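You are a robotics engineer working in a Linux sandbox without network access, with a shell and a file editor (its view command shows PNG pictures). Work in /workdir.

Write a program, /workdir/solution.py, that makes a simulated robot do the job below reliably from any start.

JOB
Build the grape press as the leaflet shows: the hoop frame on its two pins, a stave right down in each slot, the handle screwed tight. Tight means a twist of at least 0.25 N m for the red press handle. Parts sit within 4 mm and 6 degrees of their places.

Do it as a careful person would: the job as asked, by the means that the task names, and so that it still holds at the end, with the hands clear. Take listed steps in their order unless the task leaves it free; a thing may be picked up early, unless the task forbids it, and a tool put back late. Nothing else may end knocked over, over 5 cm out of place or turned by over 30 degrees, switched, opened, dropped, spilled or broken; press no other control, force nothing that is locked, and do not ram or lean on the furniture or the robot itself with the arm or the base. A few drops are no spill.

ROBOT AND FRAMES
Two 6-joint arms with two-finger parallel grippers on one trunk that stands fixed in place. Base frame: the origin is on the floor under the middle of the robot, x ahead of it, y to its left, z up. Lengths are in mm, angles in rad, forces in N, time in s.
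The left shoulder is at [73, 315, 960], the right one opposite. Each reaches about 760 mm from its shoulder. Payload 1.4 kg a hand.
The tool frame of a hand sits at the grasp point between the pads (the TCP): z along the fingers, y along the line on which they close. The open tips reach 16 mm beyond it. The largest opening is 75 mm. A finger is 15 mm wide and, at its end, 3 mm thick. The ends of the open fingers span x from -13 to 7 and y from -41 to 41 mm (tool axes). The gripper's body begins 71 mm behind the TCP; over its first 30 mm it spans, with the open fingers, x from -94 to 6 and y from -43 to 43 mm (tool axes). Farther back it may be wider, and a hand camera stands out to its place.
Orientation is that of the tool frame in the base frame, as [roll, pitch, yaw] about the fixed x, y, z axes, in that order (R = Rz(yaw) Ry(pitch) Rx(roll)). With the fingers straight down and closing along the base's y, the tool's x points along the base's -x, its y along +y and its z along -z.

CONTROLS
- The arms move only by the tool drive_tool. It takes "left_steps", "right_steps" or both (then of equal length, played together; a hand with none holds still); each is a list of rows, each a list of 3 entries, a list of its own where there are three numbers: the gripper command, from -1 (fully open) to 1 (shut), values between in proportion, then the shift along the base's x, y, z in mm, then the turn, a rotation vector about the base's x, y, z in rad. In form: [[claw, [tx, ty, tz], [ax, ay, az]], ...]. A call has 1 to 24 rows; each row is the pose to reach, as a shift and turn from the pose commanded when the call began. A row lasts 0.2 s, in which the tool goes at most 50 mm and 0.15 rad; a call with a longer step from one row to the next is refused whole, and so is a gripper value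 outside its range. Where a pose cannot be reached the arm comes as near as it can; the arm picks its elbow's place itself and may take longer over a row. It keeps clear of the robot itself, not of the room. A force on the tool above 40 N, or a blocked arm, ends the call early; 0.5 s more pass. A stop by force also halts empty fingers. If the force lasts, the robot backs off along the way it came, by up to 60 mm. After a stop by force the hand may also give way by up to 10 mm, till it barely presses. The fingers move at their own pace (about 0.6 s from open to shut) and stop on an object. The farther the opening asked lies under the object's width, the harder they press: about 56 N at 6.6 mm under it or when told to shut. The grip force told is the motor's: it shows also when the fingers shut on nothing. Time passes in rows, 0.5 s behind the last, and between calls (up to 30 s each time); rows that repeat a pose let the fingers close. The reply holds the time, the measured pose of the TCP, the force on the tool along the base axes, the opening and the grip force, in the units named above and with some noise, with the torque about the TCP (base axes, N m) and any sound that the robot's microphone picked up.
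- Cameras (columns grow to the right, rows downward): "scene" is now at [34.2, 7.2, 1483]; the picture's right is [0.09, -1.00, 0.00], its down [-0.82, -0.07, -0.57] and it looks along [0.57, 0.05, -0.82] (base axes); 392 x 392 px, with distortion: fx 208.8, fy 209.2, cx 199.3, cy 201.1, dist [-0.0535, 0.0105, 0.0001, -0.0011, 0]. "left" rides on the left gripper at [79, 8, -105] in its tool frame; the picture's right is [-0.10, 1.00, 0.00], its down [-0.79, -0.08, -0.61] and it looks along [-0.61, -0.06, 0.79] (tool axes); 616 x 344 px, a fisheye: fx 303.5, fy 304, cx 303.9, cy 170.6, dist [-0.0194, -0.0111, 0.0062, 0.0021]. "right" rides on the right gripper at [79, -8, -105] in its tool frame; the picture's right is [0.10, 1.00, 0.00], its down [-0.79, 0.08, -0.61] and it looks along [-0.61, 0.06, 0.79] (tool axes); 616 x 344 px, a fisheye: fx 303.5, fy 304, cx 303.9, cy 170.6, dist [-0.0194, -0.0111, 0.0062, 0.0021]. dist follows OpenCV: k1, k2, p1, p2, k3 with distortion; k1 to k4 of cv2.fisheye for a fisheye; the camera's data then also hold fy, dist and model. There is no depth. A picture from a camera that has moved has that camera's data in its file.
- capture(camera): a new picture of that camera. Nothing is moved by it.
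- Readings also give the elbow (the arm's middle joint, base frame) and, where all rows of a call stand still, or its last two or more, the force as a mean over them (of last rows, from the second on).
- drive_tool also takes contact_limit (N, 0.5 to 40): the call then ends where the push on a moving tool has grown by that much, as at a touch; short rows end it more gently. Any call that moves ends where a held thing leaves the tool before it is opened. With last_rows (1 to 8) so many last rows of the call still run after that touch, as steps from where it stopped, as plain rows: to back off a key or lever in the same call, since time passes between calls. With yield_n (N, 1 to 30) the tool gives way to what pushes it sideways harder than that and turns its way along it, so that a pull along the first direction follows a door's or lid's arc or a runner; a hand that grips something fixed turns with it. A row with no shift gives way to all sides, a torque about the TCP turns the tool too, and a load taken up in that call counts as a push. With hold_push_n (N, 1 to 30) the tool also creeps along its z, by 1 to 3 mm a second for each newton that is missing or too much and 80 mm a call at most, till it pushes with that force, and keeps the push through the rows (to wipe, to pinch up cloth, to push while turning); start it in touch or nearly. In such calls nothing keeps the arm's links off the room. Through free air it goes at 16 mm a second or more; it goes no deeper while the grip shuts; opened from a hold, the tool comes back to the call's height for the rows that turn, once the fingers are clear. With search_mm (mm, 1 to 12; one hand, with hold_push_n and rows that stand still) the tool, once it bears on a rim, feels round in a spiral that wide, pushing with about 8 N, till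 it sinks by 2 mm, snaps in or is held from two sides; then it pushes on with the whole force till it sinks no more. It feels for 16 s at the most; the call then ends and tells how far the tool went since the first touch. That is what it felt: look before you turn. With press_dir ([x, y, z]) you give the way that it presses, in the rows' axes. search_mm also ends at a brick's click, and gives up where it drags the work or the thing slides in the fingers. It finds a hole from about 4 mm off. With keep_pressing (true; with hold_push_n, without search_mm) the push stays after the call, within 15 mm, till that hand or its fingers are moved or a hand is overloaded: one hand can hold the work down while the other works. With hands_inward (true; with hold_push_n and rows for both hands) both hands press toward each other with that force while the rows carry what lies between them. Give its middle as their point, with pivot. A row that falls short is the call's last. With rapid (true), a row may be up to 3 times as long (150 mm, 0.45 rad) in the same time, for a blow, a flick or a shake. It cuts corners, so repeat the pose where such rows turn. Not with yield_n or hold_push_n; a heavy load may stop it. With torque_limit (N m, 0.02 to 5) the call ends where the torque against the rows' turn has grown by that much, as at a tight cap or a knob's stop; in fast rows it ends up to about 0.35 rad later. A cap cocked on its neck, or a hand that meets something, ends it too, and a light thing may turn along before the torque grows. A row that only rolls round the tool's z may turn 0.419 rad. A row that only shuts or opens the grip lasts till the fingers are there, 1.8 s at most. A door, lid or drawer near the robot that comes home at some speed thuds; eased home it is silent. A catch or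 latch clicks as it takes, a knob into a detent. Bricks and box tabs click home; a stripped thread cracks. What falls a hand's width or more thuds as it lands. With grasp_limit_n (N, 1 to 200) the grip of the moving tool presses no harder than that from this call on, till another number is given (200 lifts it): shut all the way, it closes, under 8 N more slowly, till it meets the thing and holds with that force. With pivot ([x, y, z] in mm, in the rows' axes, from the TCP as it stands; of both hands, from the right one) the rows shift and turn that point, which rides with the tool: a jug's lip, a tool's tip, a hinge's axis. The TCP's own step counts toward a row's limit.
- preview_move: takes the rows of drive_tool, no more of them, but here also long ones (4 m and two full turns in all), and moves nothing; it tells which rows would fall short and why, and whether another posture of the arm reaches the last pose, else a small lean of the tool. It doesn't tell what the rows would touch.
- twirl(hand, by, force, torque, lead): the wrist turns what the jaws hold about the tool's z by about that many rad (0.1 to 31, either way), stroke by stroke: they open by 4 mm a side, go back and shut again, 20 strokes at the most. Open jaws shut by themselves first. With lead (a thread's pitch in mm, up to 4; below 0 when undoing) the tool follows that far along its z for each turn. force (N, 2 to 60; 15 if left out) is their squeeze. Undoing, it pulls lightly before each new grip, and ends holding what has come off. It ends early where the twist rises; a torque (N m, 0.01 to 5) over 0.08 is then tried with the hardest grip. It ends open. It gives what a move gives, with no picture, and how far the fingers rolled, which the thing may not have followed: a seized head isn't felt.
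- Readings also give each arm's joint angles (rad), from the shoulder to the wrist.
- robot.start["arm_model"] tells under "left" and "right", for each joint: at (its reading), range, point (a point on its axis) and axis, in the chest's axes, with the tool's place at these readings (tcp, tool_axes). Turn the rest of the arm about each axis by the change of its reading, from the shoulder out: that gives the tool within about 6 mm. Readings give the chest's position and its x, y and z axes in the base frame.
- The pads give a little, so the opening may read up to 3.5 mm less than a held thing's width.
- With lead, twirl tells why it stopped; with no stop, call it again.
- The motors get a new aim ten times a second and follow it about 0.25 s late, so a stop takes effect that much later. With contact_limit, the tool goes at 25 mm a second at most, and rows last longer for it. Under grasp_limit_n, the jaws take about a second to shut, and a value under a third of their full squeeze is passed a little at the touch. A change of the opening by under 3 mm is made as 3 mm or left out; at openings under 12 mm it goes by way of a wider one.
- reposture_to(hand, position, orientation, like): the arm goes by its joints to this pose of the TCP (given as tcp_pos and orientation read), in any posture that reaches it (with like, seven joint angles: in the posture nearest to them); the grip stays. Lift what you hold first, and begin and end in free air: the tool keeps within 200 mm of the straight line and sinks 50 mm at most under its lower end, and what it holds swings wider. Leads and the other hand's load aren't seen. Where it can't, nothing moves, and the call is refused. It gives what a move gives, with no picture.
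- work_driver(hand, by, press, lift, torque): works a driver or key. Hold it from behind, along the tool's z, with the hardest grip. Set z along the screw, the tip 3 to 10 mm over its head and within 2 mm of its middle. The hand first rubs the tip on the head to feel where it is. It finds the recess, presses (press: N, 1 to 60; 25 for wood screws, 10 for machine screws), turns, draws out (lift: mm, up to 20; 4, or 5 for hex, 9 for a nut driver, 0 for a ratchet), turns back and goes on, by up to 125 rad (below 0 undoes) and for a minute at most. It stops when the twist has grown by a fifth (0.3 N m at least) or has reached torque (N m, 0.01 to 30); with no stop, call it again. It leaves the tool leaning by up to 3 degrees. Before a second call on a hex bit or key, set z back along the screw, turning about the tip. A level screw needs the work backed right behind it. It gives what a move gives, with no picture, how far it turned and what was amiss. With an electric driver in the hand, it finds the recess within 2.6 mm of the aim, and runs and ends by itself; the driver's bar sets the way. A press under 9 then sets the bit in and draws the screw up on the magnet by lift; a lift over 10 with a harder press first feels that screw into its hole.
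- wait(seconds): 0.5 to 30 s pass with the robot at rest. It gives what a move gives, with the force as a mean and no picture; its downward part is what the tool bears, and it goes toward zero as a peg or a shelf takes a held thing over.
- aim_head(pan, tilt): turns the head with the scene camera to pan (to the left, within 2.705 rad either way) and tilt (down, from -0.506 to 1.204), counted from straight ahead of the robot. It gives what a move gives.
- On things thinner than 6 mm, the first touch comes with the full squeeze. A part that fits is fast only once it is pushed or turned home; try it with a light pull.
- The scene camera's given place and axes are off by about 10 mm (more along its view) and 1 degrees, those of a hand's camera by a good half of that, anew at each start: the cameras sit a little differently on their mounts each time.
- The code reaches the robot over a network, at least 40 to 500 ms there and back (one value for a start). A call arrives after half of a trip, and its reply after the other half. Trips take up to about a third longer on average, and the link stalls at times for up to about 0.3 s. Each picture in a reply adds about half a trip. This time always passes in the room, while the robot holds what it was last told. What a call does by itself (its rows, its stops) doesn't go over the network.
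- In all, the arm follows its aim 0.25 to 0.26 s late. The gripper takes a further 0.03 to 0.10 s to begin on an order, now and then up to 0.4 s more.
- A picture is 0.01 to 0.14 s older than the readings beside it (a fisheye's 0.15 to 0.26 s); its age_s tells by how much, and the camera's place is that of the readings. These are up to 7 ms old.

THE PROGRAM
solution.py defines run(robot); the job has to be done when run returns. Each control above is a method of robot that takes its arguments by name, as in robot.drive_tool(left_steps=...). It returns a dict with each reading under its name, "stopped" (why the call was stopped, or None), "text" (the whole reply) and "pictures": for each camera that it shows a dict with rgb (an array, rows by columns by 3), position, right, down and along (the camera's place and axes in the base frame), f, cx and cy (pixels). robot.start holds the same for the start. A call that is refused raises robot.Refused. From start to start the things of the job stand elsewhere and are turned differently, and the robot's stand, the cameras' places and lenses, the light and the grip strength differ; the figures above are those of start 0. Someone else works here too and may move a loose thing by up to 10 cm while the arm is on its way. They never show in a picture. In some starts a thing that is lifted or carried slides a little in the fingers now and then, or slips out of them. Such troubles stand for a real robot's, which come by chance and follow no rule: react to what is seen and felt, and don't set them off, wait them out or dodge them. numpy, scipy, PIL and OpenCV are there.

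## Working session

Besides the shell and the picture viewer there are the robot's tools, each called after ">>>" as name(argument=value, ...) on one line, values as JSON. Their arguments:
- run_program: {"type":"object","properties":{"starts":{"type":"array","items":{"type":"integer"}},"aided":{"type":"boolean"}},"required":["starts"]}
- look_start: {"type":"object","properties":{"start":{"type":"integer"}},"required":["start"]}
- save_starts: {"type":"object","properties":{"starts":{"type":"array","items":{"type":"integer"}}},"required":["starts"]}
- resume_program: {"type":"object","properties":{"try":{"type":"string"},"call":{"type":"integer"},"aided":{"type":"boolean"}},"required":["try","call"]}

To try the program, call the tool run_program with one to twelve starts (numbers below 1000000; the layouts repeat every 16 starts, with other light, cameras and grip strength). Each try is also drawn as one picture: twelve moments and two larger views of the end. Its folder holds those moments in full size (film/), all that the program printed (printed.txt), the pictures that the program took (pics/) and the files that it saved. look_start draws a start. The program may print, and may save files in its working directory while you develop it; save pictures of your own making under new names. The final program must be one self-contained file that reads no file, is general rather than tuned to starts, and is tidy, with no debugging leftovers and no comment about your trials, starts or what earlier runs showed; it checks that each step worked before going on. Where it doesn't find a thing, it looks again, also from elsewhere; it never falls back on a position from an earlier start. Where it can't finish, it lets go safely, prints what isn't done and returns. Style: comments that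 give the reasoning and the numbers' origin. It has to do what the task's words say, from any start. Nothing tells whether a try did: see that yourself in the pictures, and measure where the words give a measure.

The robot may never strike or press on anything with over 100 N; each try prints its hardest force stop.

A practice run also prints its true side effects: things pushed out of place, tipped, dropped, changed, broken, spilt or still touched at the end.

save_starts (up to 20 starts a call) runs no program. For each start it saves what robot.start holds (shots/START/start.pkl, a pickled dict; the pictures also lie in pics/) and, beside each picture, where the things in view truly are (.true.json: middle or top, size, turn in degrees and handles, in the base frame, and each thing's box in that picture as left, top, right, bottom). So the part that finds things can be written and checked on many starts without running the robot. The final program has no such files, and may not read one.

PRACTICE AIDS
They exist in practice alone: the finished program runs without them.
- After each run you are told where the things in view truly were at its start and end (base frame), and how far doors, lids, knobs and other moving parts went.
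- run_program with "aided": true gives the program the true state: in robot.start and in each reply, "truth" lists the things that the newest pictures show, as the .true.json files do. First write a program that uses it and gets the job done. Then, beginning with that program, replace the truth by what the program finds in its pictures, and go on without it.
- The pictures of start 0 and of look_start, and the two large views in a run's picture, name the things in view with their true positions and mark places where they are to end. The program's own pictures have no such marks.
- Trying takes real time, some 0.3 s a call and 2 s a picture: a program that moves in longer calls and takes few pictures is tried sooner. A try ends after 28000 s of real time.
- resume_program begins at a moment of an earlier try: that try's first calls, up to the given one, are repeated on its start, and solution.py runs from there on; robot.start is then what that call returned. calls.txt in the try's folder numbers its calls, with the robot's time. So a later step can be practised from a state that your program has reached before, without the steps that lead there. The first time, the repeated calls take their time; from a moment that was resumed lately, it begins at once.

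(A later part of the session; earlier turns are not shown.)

```bash
cd /workdir; cat src/d_arm.py; cat src/f_plan.py
```

```text
# ----------------------------------------------------------------------------------------------
# An arm: what its readings mean, and how to move it truly
# ----------------------------------------------------------------------------------------------

STIFFNESS = np.array([80e3, 80e3, 80e3, 10e3, 10e3, 10e3])  # N mm per rad of a joint's lag, from lag against force
# By how much friction holds each joint behind its command, turning backward and forward, as measured at rest.
LAGS = np.array([[-3.0, -13.0, -9.0, -1.0, -5.5, -5.0], [4.0, 11.5, 2.5, 4.5, 4.5, 3.0]]) * 1e-3
RUN_UP = np.array([10.0, 0.0, 0.0, 0.0, 9.0, 9.0]) * 1e-3  # more than the backlash of the joints that bear no weight
# An arm's errors, sized from comparing its readings with its camera: the six joints' zeros; the sag of three joints;
# two links' lengths and the sideways offset; a step at the tool; a step at the shoulder; and a rest that is local.
REST_ERROR = np.array([0.5, 0.5, 0.5, 2e-3, 2e-3, 2e-3])
ERROR_SIZE = np.r_[0.01, 0.02, 0.02, 0.055, 0.025, 0.035, 0.01, 0.01, 0.01, 3.0, 3.0, 3.0,
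                   1.0, 1.0, 3.0, 6e-3, 6e-3, 1e-3, 12.0, 6.0, 7.0, 8e-3, 8e-3, 1e-3, REST_ERROR]
NO_WRENCH = np.zeros(6)


class Setback(Exception):
    """A step did not work; it can be tried again."""


def wrench_of(force, lever=(0.0, 0.0, 0.0)):
    """The wrench of a force that acts lever away from the TCP."""
    return np.r_[force, np.cross(lever, force)]


def true_pose(side, q, errors):
    upper, fore, hand = np.sin(np.cumsum(q[1:4]) - [0.0, FOREARM_BEND, 0.0])
    q = q + errors[:6]
    q[1:4] += errors[6:9] * [0.6 * upper + 0.4 * fore, fore, hand]  # sag grows with the weight's lever
    elbow, wrist, T = links(side, q)
    shoulder = ARM_AXIS[side] + rot_z(q[0]) @ SHOULDER
    T[:3, 3] += errors[9:12] @ [(elbow - shoulder) / UPPER_ARM, (wrist - elbow) / FOREARM, toward(q[0] + np.pi / 2)]
    T = shifted(T @ moved(np.eye(4), errors[12:18]), -shoulder)
    return moved(shifted(moved(np.eye(4), errors[18:24]) @ T, shoulder), errors[24:])


class Arm(Placed):
    """T is the tool's true pose as far as it is known. Paths are lists of joint angles, one for each row."""

    def __init__(self, robot, side, on_reply):
        self.robot, self.side, self.on_reply = robot, side, on_reply
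        self.axis, self.errors = ARM_AXIS[side], np.zeros(len(ERROR_SIZE))
        self.parent, self.step, self.lags, self.turned = None, np.zeros(6), LAGS.copy(), np.zeros(6)
        self.load, self.claw, self.q = None, -1.0, None
        self.hand = Body('hand', hand_shape(OPEN), np.eye(4))
        self.hand.parent = self
        self.read(robot.start)
        self.forget()

    def read(self, reply):
        turn = Rotation.from_euler('xyz', reply[self.side + '_orientation']).as_matrix()
        self.q = joints_for(self.side, pose(turn, reply[self.side + '_tcp_pos']))
        self.posture, self.width = list(reply[self.side + '_joint angles']), reply[self.side + '_grip_width']
        self.local, self.hand.shape = self.pose_at(self.q), hand_shape(round(self.width * 2) / 2)

    def distance(self, points):
        """From the arm's upright axis."""
        return np.linalg.norm(np.asarray(points)[..., :2] - self.axis[:2], axis=-1)

    def pose_at(self, q):
        return true_pose(self.side, q, self.errors)

    def slopes(self):
        return slopes(lambda errors: true_pose(self.side, self.q, errors), self.errors)

    def correct(self, change):
        self.errors = self.errors + change
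        self.local = self.pose_at(self.q)

    def solve(self, T, rounds=3):
        """The joint readings at which the tool truly has the pose T."""
        told = T
        for _ in range(rounds):
            q = joints_for(self.side, told)
            told = T @ inv(self.pose_at(q)) @ forward(self.side, q)
        return joints_for(self.side, told)

    def forget(self):
        """Rows count from the pose last commanded, which is unknown at first, after a stop and after a push by force."""
        self.aim, self.led, self.commanded, self.in_step = self.q, self.q, forward(self.side, self.q), False

    def resync(self):
        """Makes the commanded pose known again, if need be: it becomes the present one, which also ends any push."""
        if not self.in_step:
            self.forget()
            turn = Rotation.from_matrix(self.commanded[:3, :3]).as_euler('xyz')
            with contextlib.suppress(self.robot.Refused):
                self.on_reply(self.robot.reposture_to(hand=self.side, position=self.commanded[:3, 3].tolist(),
                                                      orientation=turn.tolist(), like=self.posture))
                self.in_step = True

    def drive(self, steps, **options):
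        """Plays rows of shift and turn with the present grip."""
        rows = [[self.claw, step[:3].tolist(), step[3:].tolist()] for step in steps]
        try:
            reply = self.robot.drive_tool(**{self.side + '_steps': rows}, **options)
        except self.robot.Refused as refusal:
            raise Setback(f'a move of the {self.side} arm was refused: {refusal}') from refusal
        self.on_reply(reply)
        # A row that falls short also ends the call; only the text tells of that.
        trouble = reply['stopped'] or next((line for line in reply['text'].splitlines() if 'out of reach' in line), None)
        if trouble or options:
            self.forget()
        if trouble:
            raise Setback(trouble)

    def send(self, poses):
        """Plays commanded poses, with more rows between them where a step would be too long."""
        rows, last = [], self.commanded
        for T in poses:
            step = step_between(last, T)
            n = int(max(np.linalg.norm(step[:3]) / 48.0, np.linalg.norm(step[3:]) / 0.145)) + 1
            rows += [moved(last, step * (k + 1) / n) for k in range(n)]
            last = T
        for part in np.array_split(np.array(rows), (len(rows) + 23) // 24):
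            self.drive([step_between(self.commanded, T) for T in part])
            self.commanded = part[-1]

    def lead(self, q, wrench):
        """How far the joints' commands must lead for the tool to exert the wrench and bear its load."""
        if self.load is not None:
            lever = self.pose_at(q)[:3, :3] @ apply(self.load.local, self.load.shape.box.mean(0))
            wrench = wrench + wrench_of(WEIGHTS[self.load.kind] * UP, lever)
        return slopes(lambda angles: forward(self.side, angles), q).T @ wrench / STIFFNESS if wrench.any() else 0.0

    def follow(self, path, wrench=NO_WRENCH, hold=1):
        """Goes along the path, each joint led by its lag. The wrench may be one for each row."""
        poses = []
        for q, exerted in zip(path, np.broadcast_to(wrench, (len(path), 6))):
            led = q + self.lead(q, exerted)
            change, self.aim, self.led = led - self.led, q, led
            back = (change * self.turned < 0.0) & (np.abs(change) > 6e-4)
            self.turned = np.where(back, change, self.turned + np.copysign(change, self.turned))  # since it last reversed
            lag = np.where(self.turned < 0.0, *self.lags)
            lag[1] *= 0.1 + 0.9 * self.distance(forward(self.side, q)[:3, 3]) / 480.0  # grows with the load
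            poses.append(forward(self.side, np.clip(led + lag, LOWEST - RESERVE, HIGHEST + RESERVE)))
        self.send(poses + poses[-1:] * hold)

    def learn_lags(self):
        """To be called at rest in free air. The joints stick and slip, so one miss counts only in part."""
        ran = np.abs(self.turned) > np.where(RUN_UP > 0.0, 0.005, 0.05)
        miss = self.aim - self.q
        miss[1:4] -= miss[2] * np.array([-0.5, 1.0, -0.5])  # noise in the readings, where it hardly moves the tool
        self.lags[(self.turned >= 0.0).astype(int), np.arange(6)] += 0.25 * ran * np.clip(miss, -0.006, 0.006)
        self.lags = np.clip(self.lags, LAGS - 0.005, LAGS + 0.005)

    def insist(self, most=3.0):
        """Brings the tool to the height aimed at, against a sticking shoulder or with up to most N on what is under it."""
        force, give = 0.0, np.sum(slopes(lambda q: forward(self.side, q), self.aim)[2] ** 2 / STIFFNESS)  # mm a newton
        while abs(self.shortfall()[2]) > 1.8 and abs(force) < most:
            force += np.sign(force or self.shortfall()[2]) * np.clip(abs(self.shortfall()[2]) / give, 0.6, most - abs(force) + 0.01)
            self.follow([self.aim], wrench_of(force * UP), hold=0)
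            if force * self.shortfall()[2] < 0.0:
                break

    def shortfall(self):
        return self.pose_at(self.aim)[:3, 3] - self.at

    def line(self, T, pace):
        """The path straight from the pose aimed at to T, at up to pace mm a row."""
        start = self.pose_at(self.aim)
        step = step_between(start, T)
        n = int(max(np.linalg.norm(step[:3]), 300.0 * np.linalg.norm(step[3:])) / pace) + 1
        return [self.solve(moved(start, step * (k + 1) / n)) for k in range(n)]

    def slide(self, by, pace=12.0, insist=0.0):
        """Shifts the tool straight; returns by how much it falls short, as a vector."""
        self.follow(self.line(shifted(self.pose_at(self.aim), by), pace))
        self.insist(insist)
        return self.shortfall()

    def settle(self, T, path=(), rounds=4):
        """Comes to rest at T in free air, ready to go straight down from there.

        The three sideways joints always come from the same side, so their backlash repeats. Sinking leaves
        them as they are, so the run-up is repeated till they stand right."""
        q = self.solve(T)
        for _ in range(rounds):
            self.follow([*path] + [q - share * RUN_UP for share in (1.0, 1.0, 0.6, 0.3, 0.0)])
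            if np.linalg.norm((T[:3, 3] - self.at) / [12.0, 12.0, 30.0]) > 1.0:  # more than friction and sag explain
                self.in_step = False
                raise Setback(f'the {self.side} arm did not get to its place')
            self.learn_lags()
            path, miss = (), step_between(self.pose_at(np.where(RUN_UP > 0.0, self.q, q)), T)
            if np.linalg.norm(miss[:3]) < 0.8 and np.linalg.norm(miss[3:]) < 0.006:
                break
        if self.shortfall()[2] > 3.0:
            self.insist()

    def rise(self, height):
        """Goes straight up by the height, or as far as the joints allow."""
        path = self.line(shifted(self.pose_at(self.aim), height * UP), 15.0)
        self.follow([self.aim, *itertools.takewhile(lambda q: leeway(q) > min(leeway(self.aim) - 0.01, 0.02), path)])

    def aim_grip(self, width):
        """Sets the opening for the rows to come; 0 holds with the full force."""
        self.claw = float(np.clip(1.0 - 2.0 * width / OPEN, -1.0, 1.0))

    def open_to(self, width):
        self.aim_grip(width)
        self.send([self.commanded] * 2)


# ----------------------------------------------------------------------------------------------
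# Choosing a grip
# ----------------------------------------------------------------------------------------------

# A way to hold a part: the fingers' heading and the pinched spot in the part's frame, the height of the
# fingertips' lowest corner, the part's width there, and the opening with which to come and go.
Hold = namedtuple('Hold', 'heading x y tips width opening')
HOLDS = {'strainer': [Hold(0.0, 0.0, 0.0, 7.0, 31.6, 50.0)],
         'board': [Hold(0.0, 0.0, 0.0, 18.5, 40.0, 58.0)],
         'block': [Hold(0.0, x, 0.0, 5.0, 34.0, 48.0) for x in (0.0, -24.0)],
         'collar': [Hold(0.0, 0.0, 0.0, 8.0, 36.8, 56.0)],
         'handle': [Hold(heading, 0.0, 0.0, 7.0, 31.0, 47.0) for heading in (0.0, -0.45, 0.45)],
         'stave': [Hold(0.0, 0.0, 0.0, 98.0, STAVE_THICKNESS, 20.0), Hold(np.pi / 2, 0.0, 0.0, 98.0, STAVE_WIDTH, 35.0)],
         # The frame is taken by a side of its upper hoop, but not where a post thickens it.
         'frame': [Hold(angle + way * np.pi / 2, *(SLOT_AT * toward(angle)[:2]), 63.0, 16.0, 28.0)
                   for angle in np.radians([30, 60, 120, 150]) for way in (-1, 1)]}
# The base is only slid, by a side of its spout or by its wall.
WALLS = ([Hold(np.pi / 2, side * SPOUT_SIDE, -126.0, PAN_FLOOR + 3.0, 3.0, 18.0) for side in (-1, 1)]
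         + [Hold(angle + way * np.pi / 2, *((PAN_RADIUS - 2.0) * toward(angle)[:2]), PAN_FLOOR + 3.0, 4.0, 20.0)
            for angle in np.radians(np.arange(-70, 251, 10)) for way in (-1, 1)])
ANY_WAY, BOTH_WAYS = yaws(12, 360), yaws(180, 360)
ALIKE = {'strainer': ANY_WAY, 'board': ANY_WAY, 'collar': ANY_WAY,  # the turns that leave a part looking the same
         'block': BOTH_WAYS, 'handle': BOTH_WAYS, 'stave': BOTH_WAYS, 'frame': BOTH_WAYS}
# For dragging a part: the radius and the height of its flat top, and those of its hub.
PLATES = {'strainer': (56.0, 3.4), 'board': (56.0, 15.4)}
HUBS = {'strainer': (15.8, 22.0), 'board': (20.0, 30.0), 'collar': (15.6, 22.0), 'handle': (HANDLE_HUB, 25.7)}
TILTS = np.radians([0, 10, 18, 25, 31, 37, 42, 47, 52, 57, 62, 67])

# A part's place: its pose on a parent (None for the table); the height over it at which the part is still in
# free air; the greatest height from which it may be let go; the turns that are equally right; and by how much
# the fingers may open there.
Place = namedtuple('Place', 'parent local entry slack turns play', defaults=[OPEN])
Grip = namedtuple('Grip', 'arm hold G turn place_turn')  # G is the tool's pose in the part's frame


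def pose_of(place):
    return place.local if place.parent is None else place.parent.T @ place.local


def tool_on(hold, tilt, sideways=0.0):
    R = rot_z(hold.heading) @ rot_x(sideways) @ tool_axes(0.0, tilt)
    return pose(R, [hold.x, hold.y, hold.tips - (R @ (TIPS - PINCH))[2]] - R @ PINCH)


def tips_at(point, heading, tilt, roll=0.0):
    R = tool_axes(heading, tilt) @ rot_z(roll)
    return pose(R, point - R @ (TIPS * [np.cos(roll), 1.0, 1.0]))


def awkwardness(arm, poses):
    """How badly the worst of the poses suits the arm; infinite if one is out of reach."""
    worst = 0.0
    for T in poses:
        if leeway(joints_for(arm.side, T)) < -0.25:
            return np.inf
        q = arm.solve(T, 2)
        if leeway(q) < 0.02:
            return np.inf
        worst = max(worst, 1.2 * ramp(leeway(q), 0.4, 0.0) ** 2 + 0.25 * q[4] ** 2 + 0.08 * q[5] ** 2)
    return worst


def best_turn(room, T, turns, G, lifts, opening):
    """Of the equivalent turns, the one at which the hand does best at all the lifts over the pose: (cost, turn)."""
    options = []
    for turn in turns:
        poses = [shifted(spun(T, turn) @ G, lift * UP) for lift in lifts]
        options.append((awkwardness(room.arm, poses), turn, poses))
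    best = (np.inf, 0.0)
    for cost, turn, poses in sorted(options, key=lambda option: option[0]):
        if cost < best[0]:
            gap = min(room.gap(T, opening) for T in poses)
            if gap > 1.0:
                best = min(best, (cost + 0.8 * ramp(gap, 6.0, 1.0), turn))
    return best


def choose_grip(world, arms, part, place, where=None):
    """The best Grip for taking the part (at where, if not where it is) and for putting it in its place; or None.
    Without a place, taking it is enough."""
    best, least = None, np.inf
    rise = [STAVE_LENGTH + 5.0] * (part.kind == 'stave')  # a stave must go straight up till it is over the others
    for arm in arms:
        room = Room(world, arm, ignore=[part, *world.arms])  # the other arm will have made way
        for tilt, hold in itertools.product(TILTS if rise else TILTS[:-2], HOLDS[part.kind]):
            # Leaning fingers reach farther, but their camera sees less of what is under them. A little lean is best.
            G, cost = tool_on(hold, tilt), 1.5 * (tilt - 0.2) ** 2 + 0.01 * abs(hold.x) * (part.kind == 'block')
            turn = place_turn = 0.0
            if cost < least:
                more, turn = best_turn(room, part.T if where is None else where, ALIKE[part.kind], G, (0.0, 25.0, 55.0, *rise), hold.opening)
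                cost += more
            if cost < least and place is not None:
                lifts = (place.slack, (place.slack + place.entry) / 2, place.entry, *rise)
                more, place_turn = best_turn(room, pose_of(place), place.turns, G, lifts, hold.opening)
                cost += more
            if cost < least:
                best, least = Grip(arm, hold, G, turn, place_turn), cost
    return best


def choose_touch(world, options, width, ignore=()):
    """The best way to put the fingertips on something. Each option is a cost, the tool's pose at the touch, and
    the shift that it is to make from there. Returns the arm, the pose and the shift; or None."""
    best, least = None, np.inf
    for arm in world.arms:
        room = Room(world, arm, ignore=[*ignore, *world.arms])
        for cost, T, shift in sorted(options, key=lambda option: option[0]):
            poses = [T, shifted(T, 20.0 * UP), shifted(T, 45.0 * UP), shifted(T, shift / 2), shifted(T, shift)]
            cost += awkwardness(arm, poses) if cost < least else 0.0
            if cost < least:
                gap = min(room.gap(P, width) for P in poses[:3])
                if gap > 1.5 and cost + 0.8 * ramp(gap, 6.0, 1.5) < least:
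                    best, least = (arm, T, shift), cost + 0.8 * ramp(gap, 6.0, 1.5)
    return best


def drag_poses(part, outward, shift):
    """Poses of shut fingers, with their costs, from which they can draw a part along by the shift.

    Up to a tilt of 42 degrees their pads meet its top and hold there. Beyond that they slide, and must reach
    over an edge instead; with the hand rolled on its side they reach the farthest."""
    heading, spots, hooks = bearing(-shift), [], []
    if part.kind == 'block':
        # Drawn by one end, a block also swings into line with the arm.
        spots = [(0.04 * abs(y), apply(part.T, [x, y, 18.0])) for x in (-38.0, 38.0) for y in (-9.0, 0.0, 9.0)]
        across = abs(np.sin(heading - part.yaw))
        hooks = [apply(part.T, [x, 0.0, 12.0]) + (17.0 / across + 11.0) * toward(heading) for x in (-28.0, 28.0) if across > 0.87]
    else:
        hooks = [part.at + (HUBS[part.kind][0] + 11.0) * toward(heading) + (HUBS[part.kind][1] - 6.0) * UP]
    if part.kind in PLATES:
        radius, z = PLATES[part.kind]
        spots = [(cost, part.at - (radius - inset) * toward(outward) + z * UP) for cost, inset in ((0.0, 18.0), (0.3, 12.0), (0.7, 8.0))]
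    return ([(cost + 0.5 * tilt - 0.01 * (point - part.at) @ unit(shift), tips_at(point, outward + swing, tilt))
             for cost, point in spots for swing in (0.0, -0.35, 0.35) for tilt in TILTS[3:7]]
            + [(0.8 + tilt + abs(swing) - 0.01 * (point - part.at) @ toward(outward + np.pi), tips_at(point, heading + swing, tilt, roll))
               for point in hooks for swing in (0.0, -0.25, 0.25) for tilt in TILTS[4:] for roll in (0.0, -np.pi / 2, np.pi / 2)])


def in_the_way(world, body, shifts, margin=12.0):
    """For each other thing on the table, whether the body would come within the margin of it when slid by each of the shifts."""
    hits = {}
    for other in world.standing():
        if other is not body:
            touching = other.footprint()[:, None] - body.footprint()  # the shifts at which the two overlap
            gaps = -depth_in(touching, np.linspace(0.0, 1.0, 9)[:, None, None] * shifts)
            hits[other] = gaps.min(0) < min(margin, gaps[0, 0] - 0.5)
    return hits
```

```bash
cd /workdir; cat src/e_world.py
```

```text
# ----------------------------------------------------------------------------------------------
# What is where
# ----------------------------------------------------------------------------------------------

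class Filter:
    """One Kalman filter over the errors of everything that is placed. A picture measures one thing against another."""

    def __init__(self):
        self.P, self.slots = np.zeros((0, 0)), {}

    def reset(self, member, covariance):
        """Gives a member a fresh doubt about its place on its parent."""
        if member not in self.slots:
            self.slots[member] = slice(len(self.P), len(self.P) + len(covariance))
            self.P = block_diag(self.P, covariance)
        slot = self.slots[member]
        self.P[slot, :] = self.P[:, slot] = 0.0
        self.P[slot, slot] = covariance

    def widen(self, member, covariance):
        self.P[self.slots[member], self.slots[member]] += covariance

    def own_doubt(self, member):
        return self.P[self.slots[member], self.slots[member]]

    def relative(self, body, other):
        """The steps of the body against the other per unit of each error, and their covariance."""
        H = np.zeros((6, len(self.P)))
        for sign, member in ((1.0, body), (-1.0, other)):
            while member is not None:
                if member in self.slots:
                    lever = np.eye(6)
                    lever[:3, 3:] = np.cross(np.eye(3), body.at - member.at).T
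                    H[:, self.slots[member]] += sign * lever @ member.slopes()
                member = member.parent
        return H, H @ self.P @ H.T + doubt(0.15, 0.15, 0.05, 0.05)

    def absorb(self, H, before, step, after):
        """Takes in a measured step that has narrowed the covariance from before to after."""
        gain = np.linalg.solve(before, H @ self.P).T
        self.P = self.P - gain @ (before - after) @ gain.T
        self.P = (self.P + self.P.T) / 2
        change = gain @ step
        for member, slot in self.slots.items():
            member.correct(change[slot])

    def drift(self, arm, kept):
        """An arm's local error is partly another after it has moved."""
        rest = slice(self.slots[arm].stop - 6, self.slots[arm].stop)
        self.P[rest, :] *= kept
        self.P[:, rest] *= kept
        self.P[rest, rest] += np.diag((1.0 - kept ** 2) * REST_ERROR ** 2)
        arm.correct(np.r_[np.zeros(len(ERROR_SIZE) - 6), (kept - 1.0) * arm.errors[-6:]])


LOOSE = ('base', 'rack', 'frame', 'board', 'strainer', 'block', 'block', 'block', 'collar', 'handle')  # large ones first
SMALL = ('strainer', 'board', 'block', 'collar', 'handle')
ENOUGH_POINTS = 35  # fewer edge points than this match by chance too often


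class World:
    """The two arms, their cameras and the parts."""

    def __init__(self, robot):
        self.robot, self.filter, self.bodies, self.eyes, self.teal = robot, Filter(), [], {}, {}
        self.arms = [Arm(robot, side, self.note) for side in ARM_AXIS]
        self.ahead = robot.start['head pan, tilt'][0]  # the head starts out facing the job
        self.tops, self.top_view = {'table': np.zeros((0, 2)), 'teal': np.zeros((0, 2))}, None
        self.sure, self.ghosts = set(), []  # bodies that a hand's camera has confirmed, and ones it has disproved
        self.unturned = set()  # bodies whose features have yet to tell their yaw
        for arm in self.arms:
            self.filter.reset(arm, np.diag(ERROR_SIZE ** 2))
            # Large as the single errors are, they leave the tool within some millimetres of its reading.
            H, before = self.filter.relative(arm, None)
            self.filter.absorb(H, before, np.zeros(6), np.linalg.inv(np.linalg.inv(before) + np.linalg.inv(doubt(7.0, 7.0, 90, 90))))

    def note(self, reply):
        for arm in self.arms:
            before = arm.q
            arm.read(reply)
            way = np.linalg.norm(arm.q - before)
            if way > 0.003:
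                self.filter.drift(arm, 0.9 * np.exp(-way / 0.8))

    def all(self, kind):
        return [body for body in self.bodies if body.kind == kind]

    def one(self, kind):
        return self.all(kind)[0]

    def put(self, body, T, parent, covariance):
        """Notes a body's new place."""
        if body not in self.bodies:
            self.bodies.append(body)
        body.place(T, parent)
        self.filter.reset(body, covariance)
        self.sure.discard(body)

    def forget(self, body):
        self.bodies = [other for other in self.bodies if not other.rides_on(body)]

    def screens(self):
        return self.bodies + [arm.hand for arm in self.arms]

    def capture(self, arm=None):
        """A picture from an arm's camera, or from the head's."""
        name = arm.side if arm else 'scene'
        reply = self.robot.capture(camera=name)
        view = View(reply['pictures'][name], self.teal.get(name))
        self.teal.setdefault(name, view.teal)
        told = inv(forward(name, arm.q)) @ view.given if arm else view.given
        if name not in self.eyes:
            self.eyes[name] = Placed()
            self.eyes[name].place(arm.T @ told if arm else told, arm)
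            self.filter.reset(self.eyes[name], doubt(4.0, 4.0, 0.4, 0.4) if arm else doubt(10.0, 14.0, 0.9, 0.9))
        view.place(self.eyes[name].T, self.eyes[name])
        return view

    def try_fit(self, view, group):
        """The share of a rigid group's edges that can be matched, and what the filter would learn from that."""
        H, before = self.filter.relative(group[0], view)
        match, after = track(view, group, self.screens(), before)
        step, group[0].step = group[0].step, np.zeros(6)
        return match * (sum(body.seen for body in group) >= 15), (H, before, step, after)

    def loosen(self, body, view):
        """Allows for a mishap: a load that slid or swung between the pads, a thing nudged, an arm off its model."""
        if body.parent is view.parent.parent and body.kind == 'stave':  # the holding hand's camera cannot tell a swing
            self.filter.widen(body, block_diag(16.0 * np.outer(body.local[:3, 2], body.local[:3, 2]), np.zeros((3, 3))))
        elif body.parent in self.arms:
            self.filter.widen(body, carried(np.diag([4.0, 0.3, 4.0, 0.02, 0.14, 0.02]) ** 2, body.local[:3, 3] - PINCH))
        else:
            self.filter.widen(body, doubt(3.0, 0.0, 0.0, 1.5) if body.parent is None else doubt(1.0, 3.0, 1.5, 4.0))
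            if body.parent is None and view.parent.parent is not None:
                self.filter.widen(view.parent.parent, block_diag(np.zeros((len(ERROR_SIZE) - 6,) * 2), doubt(2.5, 1.5, 0.2, 0.2)))

    def measure(self, view, group):
        """Fits a rigid group and, if enough of its edges match, learns from it. Returns whether they did.
        A good fit matches 0.55 to 1 of them, a chance one about 0.3."""
        match, lesson = self.try_fit(view, group)
        if match < 0.85 and group[0] in self.filter.slots:
            kept = self.filter.P.copy()
            self.loosen(group[0], view)
            looser = self.try_fit(view, group)
            if looser[0] > max(match, 0.4) + 0.06:
                match, lesson = looser
            else:
                self.filter.P = kept
        if match > 0.4:
            self.filter.absorb(*lesson)
        return match > 0.4

    def group(self, body):
        """The body, and what rides on it at a well-known place."""
        riders = [other for other in self.bodies if other is not body and other.rides_on(body)]
        return [body] + [other for other in riders if np.trace(self.filter.own_doubt(other)[:3, :3]) < 12.0]

    def share_in_sight(self, view, body):
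        """The share of its edge points in sight; or that of one of its riders, if more."""
        return max(len(visible_edges(view, part, self.screens())[0]) / len(part.shape.edges_from(apply(inv(part.T), view.at))[0])
                   for part in self.group(body)[:4])

    def look(self, arm, *singles, hanging=0.0):
        """Takes a picture and learns from all that stands near on the table, then from each of the singles, which
        may hang that far over their places. What has moved is sought round about. Returns the view and what was seen."""
        view, seen = self.capture(arm), []
        if arm and arm.width > OPEN - 1.0:  # open fingers show how the camera sits on its mount
            self.measure(view, [arm.hand])
        near = [body for body in self.standing()
                if (arm is None or np.linalg.norm(body.at - view.at) < 620.0) and self.share_in_sight(view, body) > 0.12]
        missed = []
        for body in sorted(near, key=lambda body: -body.shape.box[1, 0] / np.linalg.norm(body.at - view.at)):
            (seen if self.measure(view, [b for b in self.group(body) if b is body or b not in singles]) else missed).append(body)
        seen += [body for body in missed if self.share_in_sight(view, body) > 0.25 and self.locate(view, body, body.at, 130.0)]
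        for body in singles:
            if body.parent is not None:
                self.find_height(view, body, hanging)
                if (self.orient(view, body) if body in self.unturned else self.measure(view, [body])) and body.seen >= ENOUGH_POINTS:
                    seen.append(body)
            elif body in self.unturned and body in seen and not self.orient(view, body):
                seen.remove(body)
        if arm:
            self.sure.update(body for body in seen if body in singles or (body.match > 0.55 and self.share_in_sight(view, body) > 0.3))
        return view, seen

    def find_height(self, view, body, most):
        """Lifts a body, by up to most, if it fits clearly better there. Upright edges alone would fit at any height."""
        home, lifts, matches = body.T, np.arange(0.0, most, 6.0), []
        for lift in lifts:
            body.place(shifted(home, lift * UP), body.parent)
            matches.append(self.try_fit(view, [body])[0] * (lift == 0.0 or body.seen >= 50))
        better = len(lifts) and max(matches) > max(matches[0] + 0.1, 0.7)
        body.place(shifted(home, lifts[np.argmax(matches)] * UP) if better else home, body.parent)

    def locate(self, view, body, middle, radius):
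        """Seeks a body on the table by its colour, checks the likely places by their edges, and takes the best."""
        riders = [other for other in self.bodies if other is not body and other.rides_on(body)]
        screens = [other for other in self.screens() if not other.rides_on(body)]
        former, best, merit = body.T, None, 0.0
        rough = doubt(9.0, 1.5, 0.4, 7.0)
        shape = SHAPES['full rack'] if body.kind == 'rack' and len(riders) > 8 else body.shape
        for score, T in find(view, shape, screens + self.ghosts * (not view.fisheye), middle, radius, self.table()):
            body.place(T)
            search(view, [body] + riders, screens + [body] + riders, doubt(16.0, 1.5, 0.4, 8.0) if len(body.shape.points) > 200 else rough)
            match = track(view, [body] + riders, screens + [body] + riders, rough / 9.0)[0]
            if match > (0.6 if view.fisheye and body.kind in SMALL else 0.45) and score * match > max(merit, 0.2):
                best, merit = upright(*body.at[:2], TABLE_Z, body.yaw), score * match
        body.place(former)
        if best is None:
            return False
        self.put(body, best, None, doubt(12.0, 0.2, 0.05, 6.0))
        H, before = self.filter.relative(body, view)
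        self.filter.absorb(H, before, np.zeros(6), np.linalg.inv(np.linalg.inv(before) + np.linalg.inv(doubt(3.0, 6.0, 90, 90))))
        self.measure(view, [body] + riders)
        if body.kind in ('base', 'frame'):
            self.unturned.add(body)
        return True

    def orient(self, view, body):
        """Tries a body's features at every yaw. If one stands out, the body is turned to it. Returns whether it was."""
        shape, former, yaws_found, merits = SHAPES[body.kind + ' features'], body.T, [], []
        slight = doubt(0.7, 0.3, 0.1, 0.4 * np.degrees(shape.turns[1]))
        for turn in shape.turns:
            body.place(spun(former, turn), body.parent)
            features = Body('features', shape, body.T)
            contrast = search(view, [features], self.screens(), slight, tries=60)
            if contrast > 0.1:
                fit(view, [features], self.screens(), slight, 2.0)
            yaws_found.append(features.yaw)
            merits.append(contrast * features.match * ramp(features.seen, 0.0, 25.0))
        best = np.argmax(merits)
        others = np.abs(wrap(shape.turns - shape.turns[best], shape.turns[-1] + shape.turns[1])) > 0.3
        if merits[best] < 0.15 + 1.5 * np.max(merits * others):  # in plain sight they give about 0.5, at a wrong yaw under 0.1
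            body.place(former, body.parent)
            return False
        body.place(spun(former, yaws_found[best] - bearing(former[:3, 0])), body.parent)
        self.filter.reset(body, doubt(4.0, 0.2, 0.05, 3.0) if body.parent is None else doubt(0.5, 2.5, 0.7, 3.0))
        self.unturned.discard(body)
        return self.measure(view, self.group(body))

    def survey_view(self):
        """A picture from the head's camera. It adds to two outlines: of all that may be the table top, and of what surely is."""
        view = self.top_view = self.capture()
        for stuff, known in self.tops.items():
            plain = cv2.morphologyEx((view.stuff[stuff] > 0.6).astype(np.uint8), cv2.MORPH_OPEN, np.ones((3, 3)))
            _, labels, sizes, _ = cv2.connectedComponentsWithStats(cv2.dilate(plain, np.ones((2, 2))))
            self.tops[stuff] = hull(np.r_[known, np.argwhere((labels == 1 + np.argmax(sizes[1:, cv2.CC_STAT_AREA])) & (plain > 0))[:, ::-1]])
        return view

    def table(self, surely=False):
        """The table top's outline, by the head camera's place as it is now known."""
        return self.top_view.on_level(self.tops['teal' if surely else 'table'], TABLE_Z)

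    def standing(self):
        return [body for body in self.bodies if body.parent is None]

    def missing(self):
        return list((Counter(LOOSE) - Counter(body.kind for body in self.bodies)).elements())

    def discover(self, view):
        """Seeks all that hasn't been found yet."""
        for kind in self.missing():
            middle = self.one('base').at if self.all('base') else 550.0 * toward(self.ahead)
            body = Body(kind, SHAPES[kind], np.eye(4))
            staves = [Body('stave', SHAPES['stave'], pocket, body) for pocket in POCKETS if kind == 'rack']
            self.bodies += staves
            if self.locate(view, body, middle, 640.0):
                for stave in staves:
                    self.put(stave, stave.T, body, doubt(0.8, 0.3, 1.0, 2.0))
            else:
                self.forget(body)


# ----------------------------------------------------------------------------------------------
# Keeping clear
# ----------------------------------------------------------------------------------------------

def eased(rows):
    """Shares of a way that takes so many rows at full pace. It ends slowly, for the arm trails and would cut corners."""
    return 0.5 - 0.5 * np.cos(np.linspace(0.0, np.pi, int(1.3 * rows) + 3 if rows > 1e-4 else 0)[1:])


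class Room:
    """What stands in an arm's way at this moment."""
    AMPLE = 25.0  # gaps are told up to this

    def __init__(self, world, arm, ignore=()):
        self.arm = arm
        self.things = [body for body in world.screens() if not any(body.rides_on(other) for other in (arm, *ignore))]
        self.backs = [inv(body.T) for body in self.things]
        self.middles = np.array([body.middle for body in self.things])
        self.radii = np.array([np.linalg.norm(np.ptp(body.shape.box, axis=0)) / 2 for body in self.things])

    def gap(self, T, width, load=None):
        """The least gap around the hand at the pose T, around a load that it holds, and around the forearm."""
        spheres = hand_spheres(round(width))
        if load is not None:
            points = apply(load.local, load.shape.points[::2])
            spheres = np.r_[spheres, np.c_[points, np.zeros(len(points))]]
        forearm = np.linspace(*links(self.arm.side, joints_for(self.arm.side, T))[:2], 9)
        return min(self.gap_around(apply(T, spheres[:, :3]), spheres[:, 3]), self.gap_around(forearm, np.full(9, 50.0)))

    def gap_around(self, P, radii):
        gap = min(self.AMPLE, np.min(P[:, 2] - radii) - TABLE_Z)
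        low, high = (P - radii[:, None]).min(0), (P + radii[:, None]).max(0)
        apart = np.linalg.norm(self.middles - np.clip(self.middles, low, high), axis=1) - self.radii
        for k in np.flatnonzero(apart < gap):
            shape, local = self.things[k].shape, apply(self.backs[k], P)
            near = np.max(np.maximum(shape.box[0] - local, local - shape.box[1]), 1) - radii < gap
            if near.any():
                gap = min(gap, np.min(shape.distance(local[near]) - radii[near]))
        return gap

    def raised(self, q, level):
        """The joints with the tool lifted to the level, and drawn in as far as that needs."""
        T = forward(self.arm.side, q)
        if T[2, 3] >= level:
            return q
        for inward in np.arange(0.0, 200.0, 10.0):
            up = joints_for(self.arm.side, shifted(T, (level - T[2, 3]) * UP - inward * toward(q[0])))
            if up[2] > LOWEST[2] + 0.05:
                break
        return np.clip(up, LOWEST, HIGHEST)

    def route(self, goal, width, pace=35.0):
        """A clear path to the goal's joints: up, across by the joints at the lowest level that is free, and down."""
        arm = self.arm
        ends = [arm.pose_at(q) for q in (arm.aim, goal)]
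        tight = [min(0.6 * gap, gap) - 1.5 for gap in (self.gap(T, width, arm.load) for T in ends)]
        low = [forward(arm.side, q)[2, 3] for q in (arm.aim, goal)]
        for margin, level in itertools.product((1.0, 0.4), TABLE_Z + np.array([0.0, 100.0, 150.0, 200.0, 240.0, 280.0, 320.0, 360.0])):
            start, end = self.raised(arm.aim, level), self.raised(goal, level)
            far = np.linalg.norm(step_between(forward(arm.side, start), forward(arm.side, end))[:3])
            path = ([self.raised(arm.aim, z) for z in low[0] + (level - low[0]) * eased((level - low[0]) / pace)]
                    + [start + (end - start) * share for share in eased(max(far / pace, np.abs(end - start).max() / 0.11))]
                    + [self.raised(goal, z) for z in level + (low[1] - level) * eased((level - low[1]) / pace)])
            between = [(a + b) / 2 for a, b in zip(path, path[1:])]
            for T in map(arm.pose_at, path[::-1] + between):
                # Near the ends, and straight over them, the gap may be somewhat smaller than it is there.
                away = [np.linalg.norm((T[:3, 3] - end[:3, 3]) * [0.2, 0.2, 0.01]) for end in ends]
                if self.gap(T, width, arm.load) < min(margin * 18.0, *np.add(tight, away) - 3.0 * (1.0 - margin)):
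                    break
            else:
                return path
        raise Setback(f'no clear way for the {arm.side} arm')
```

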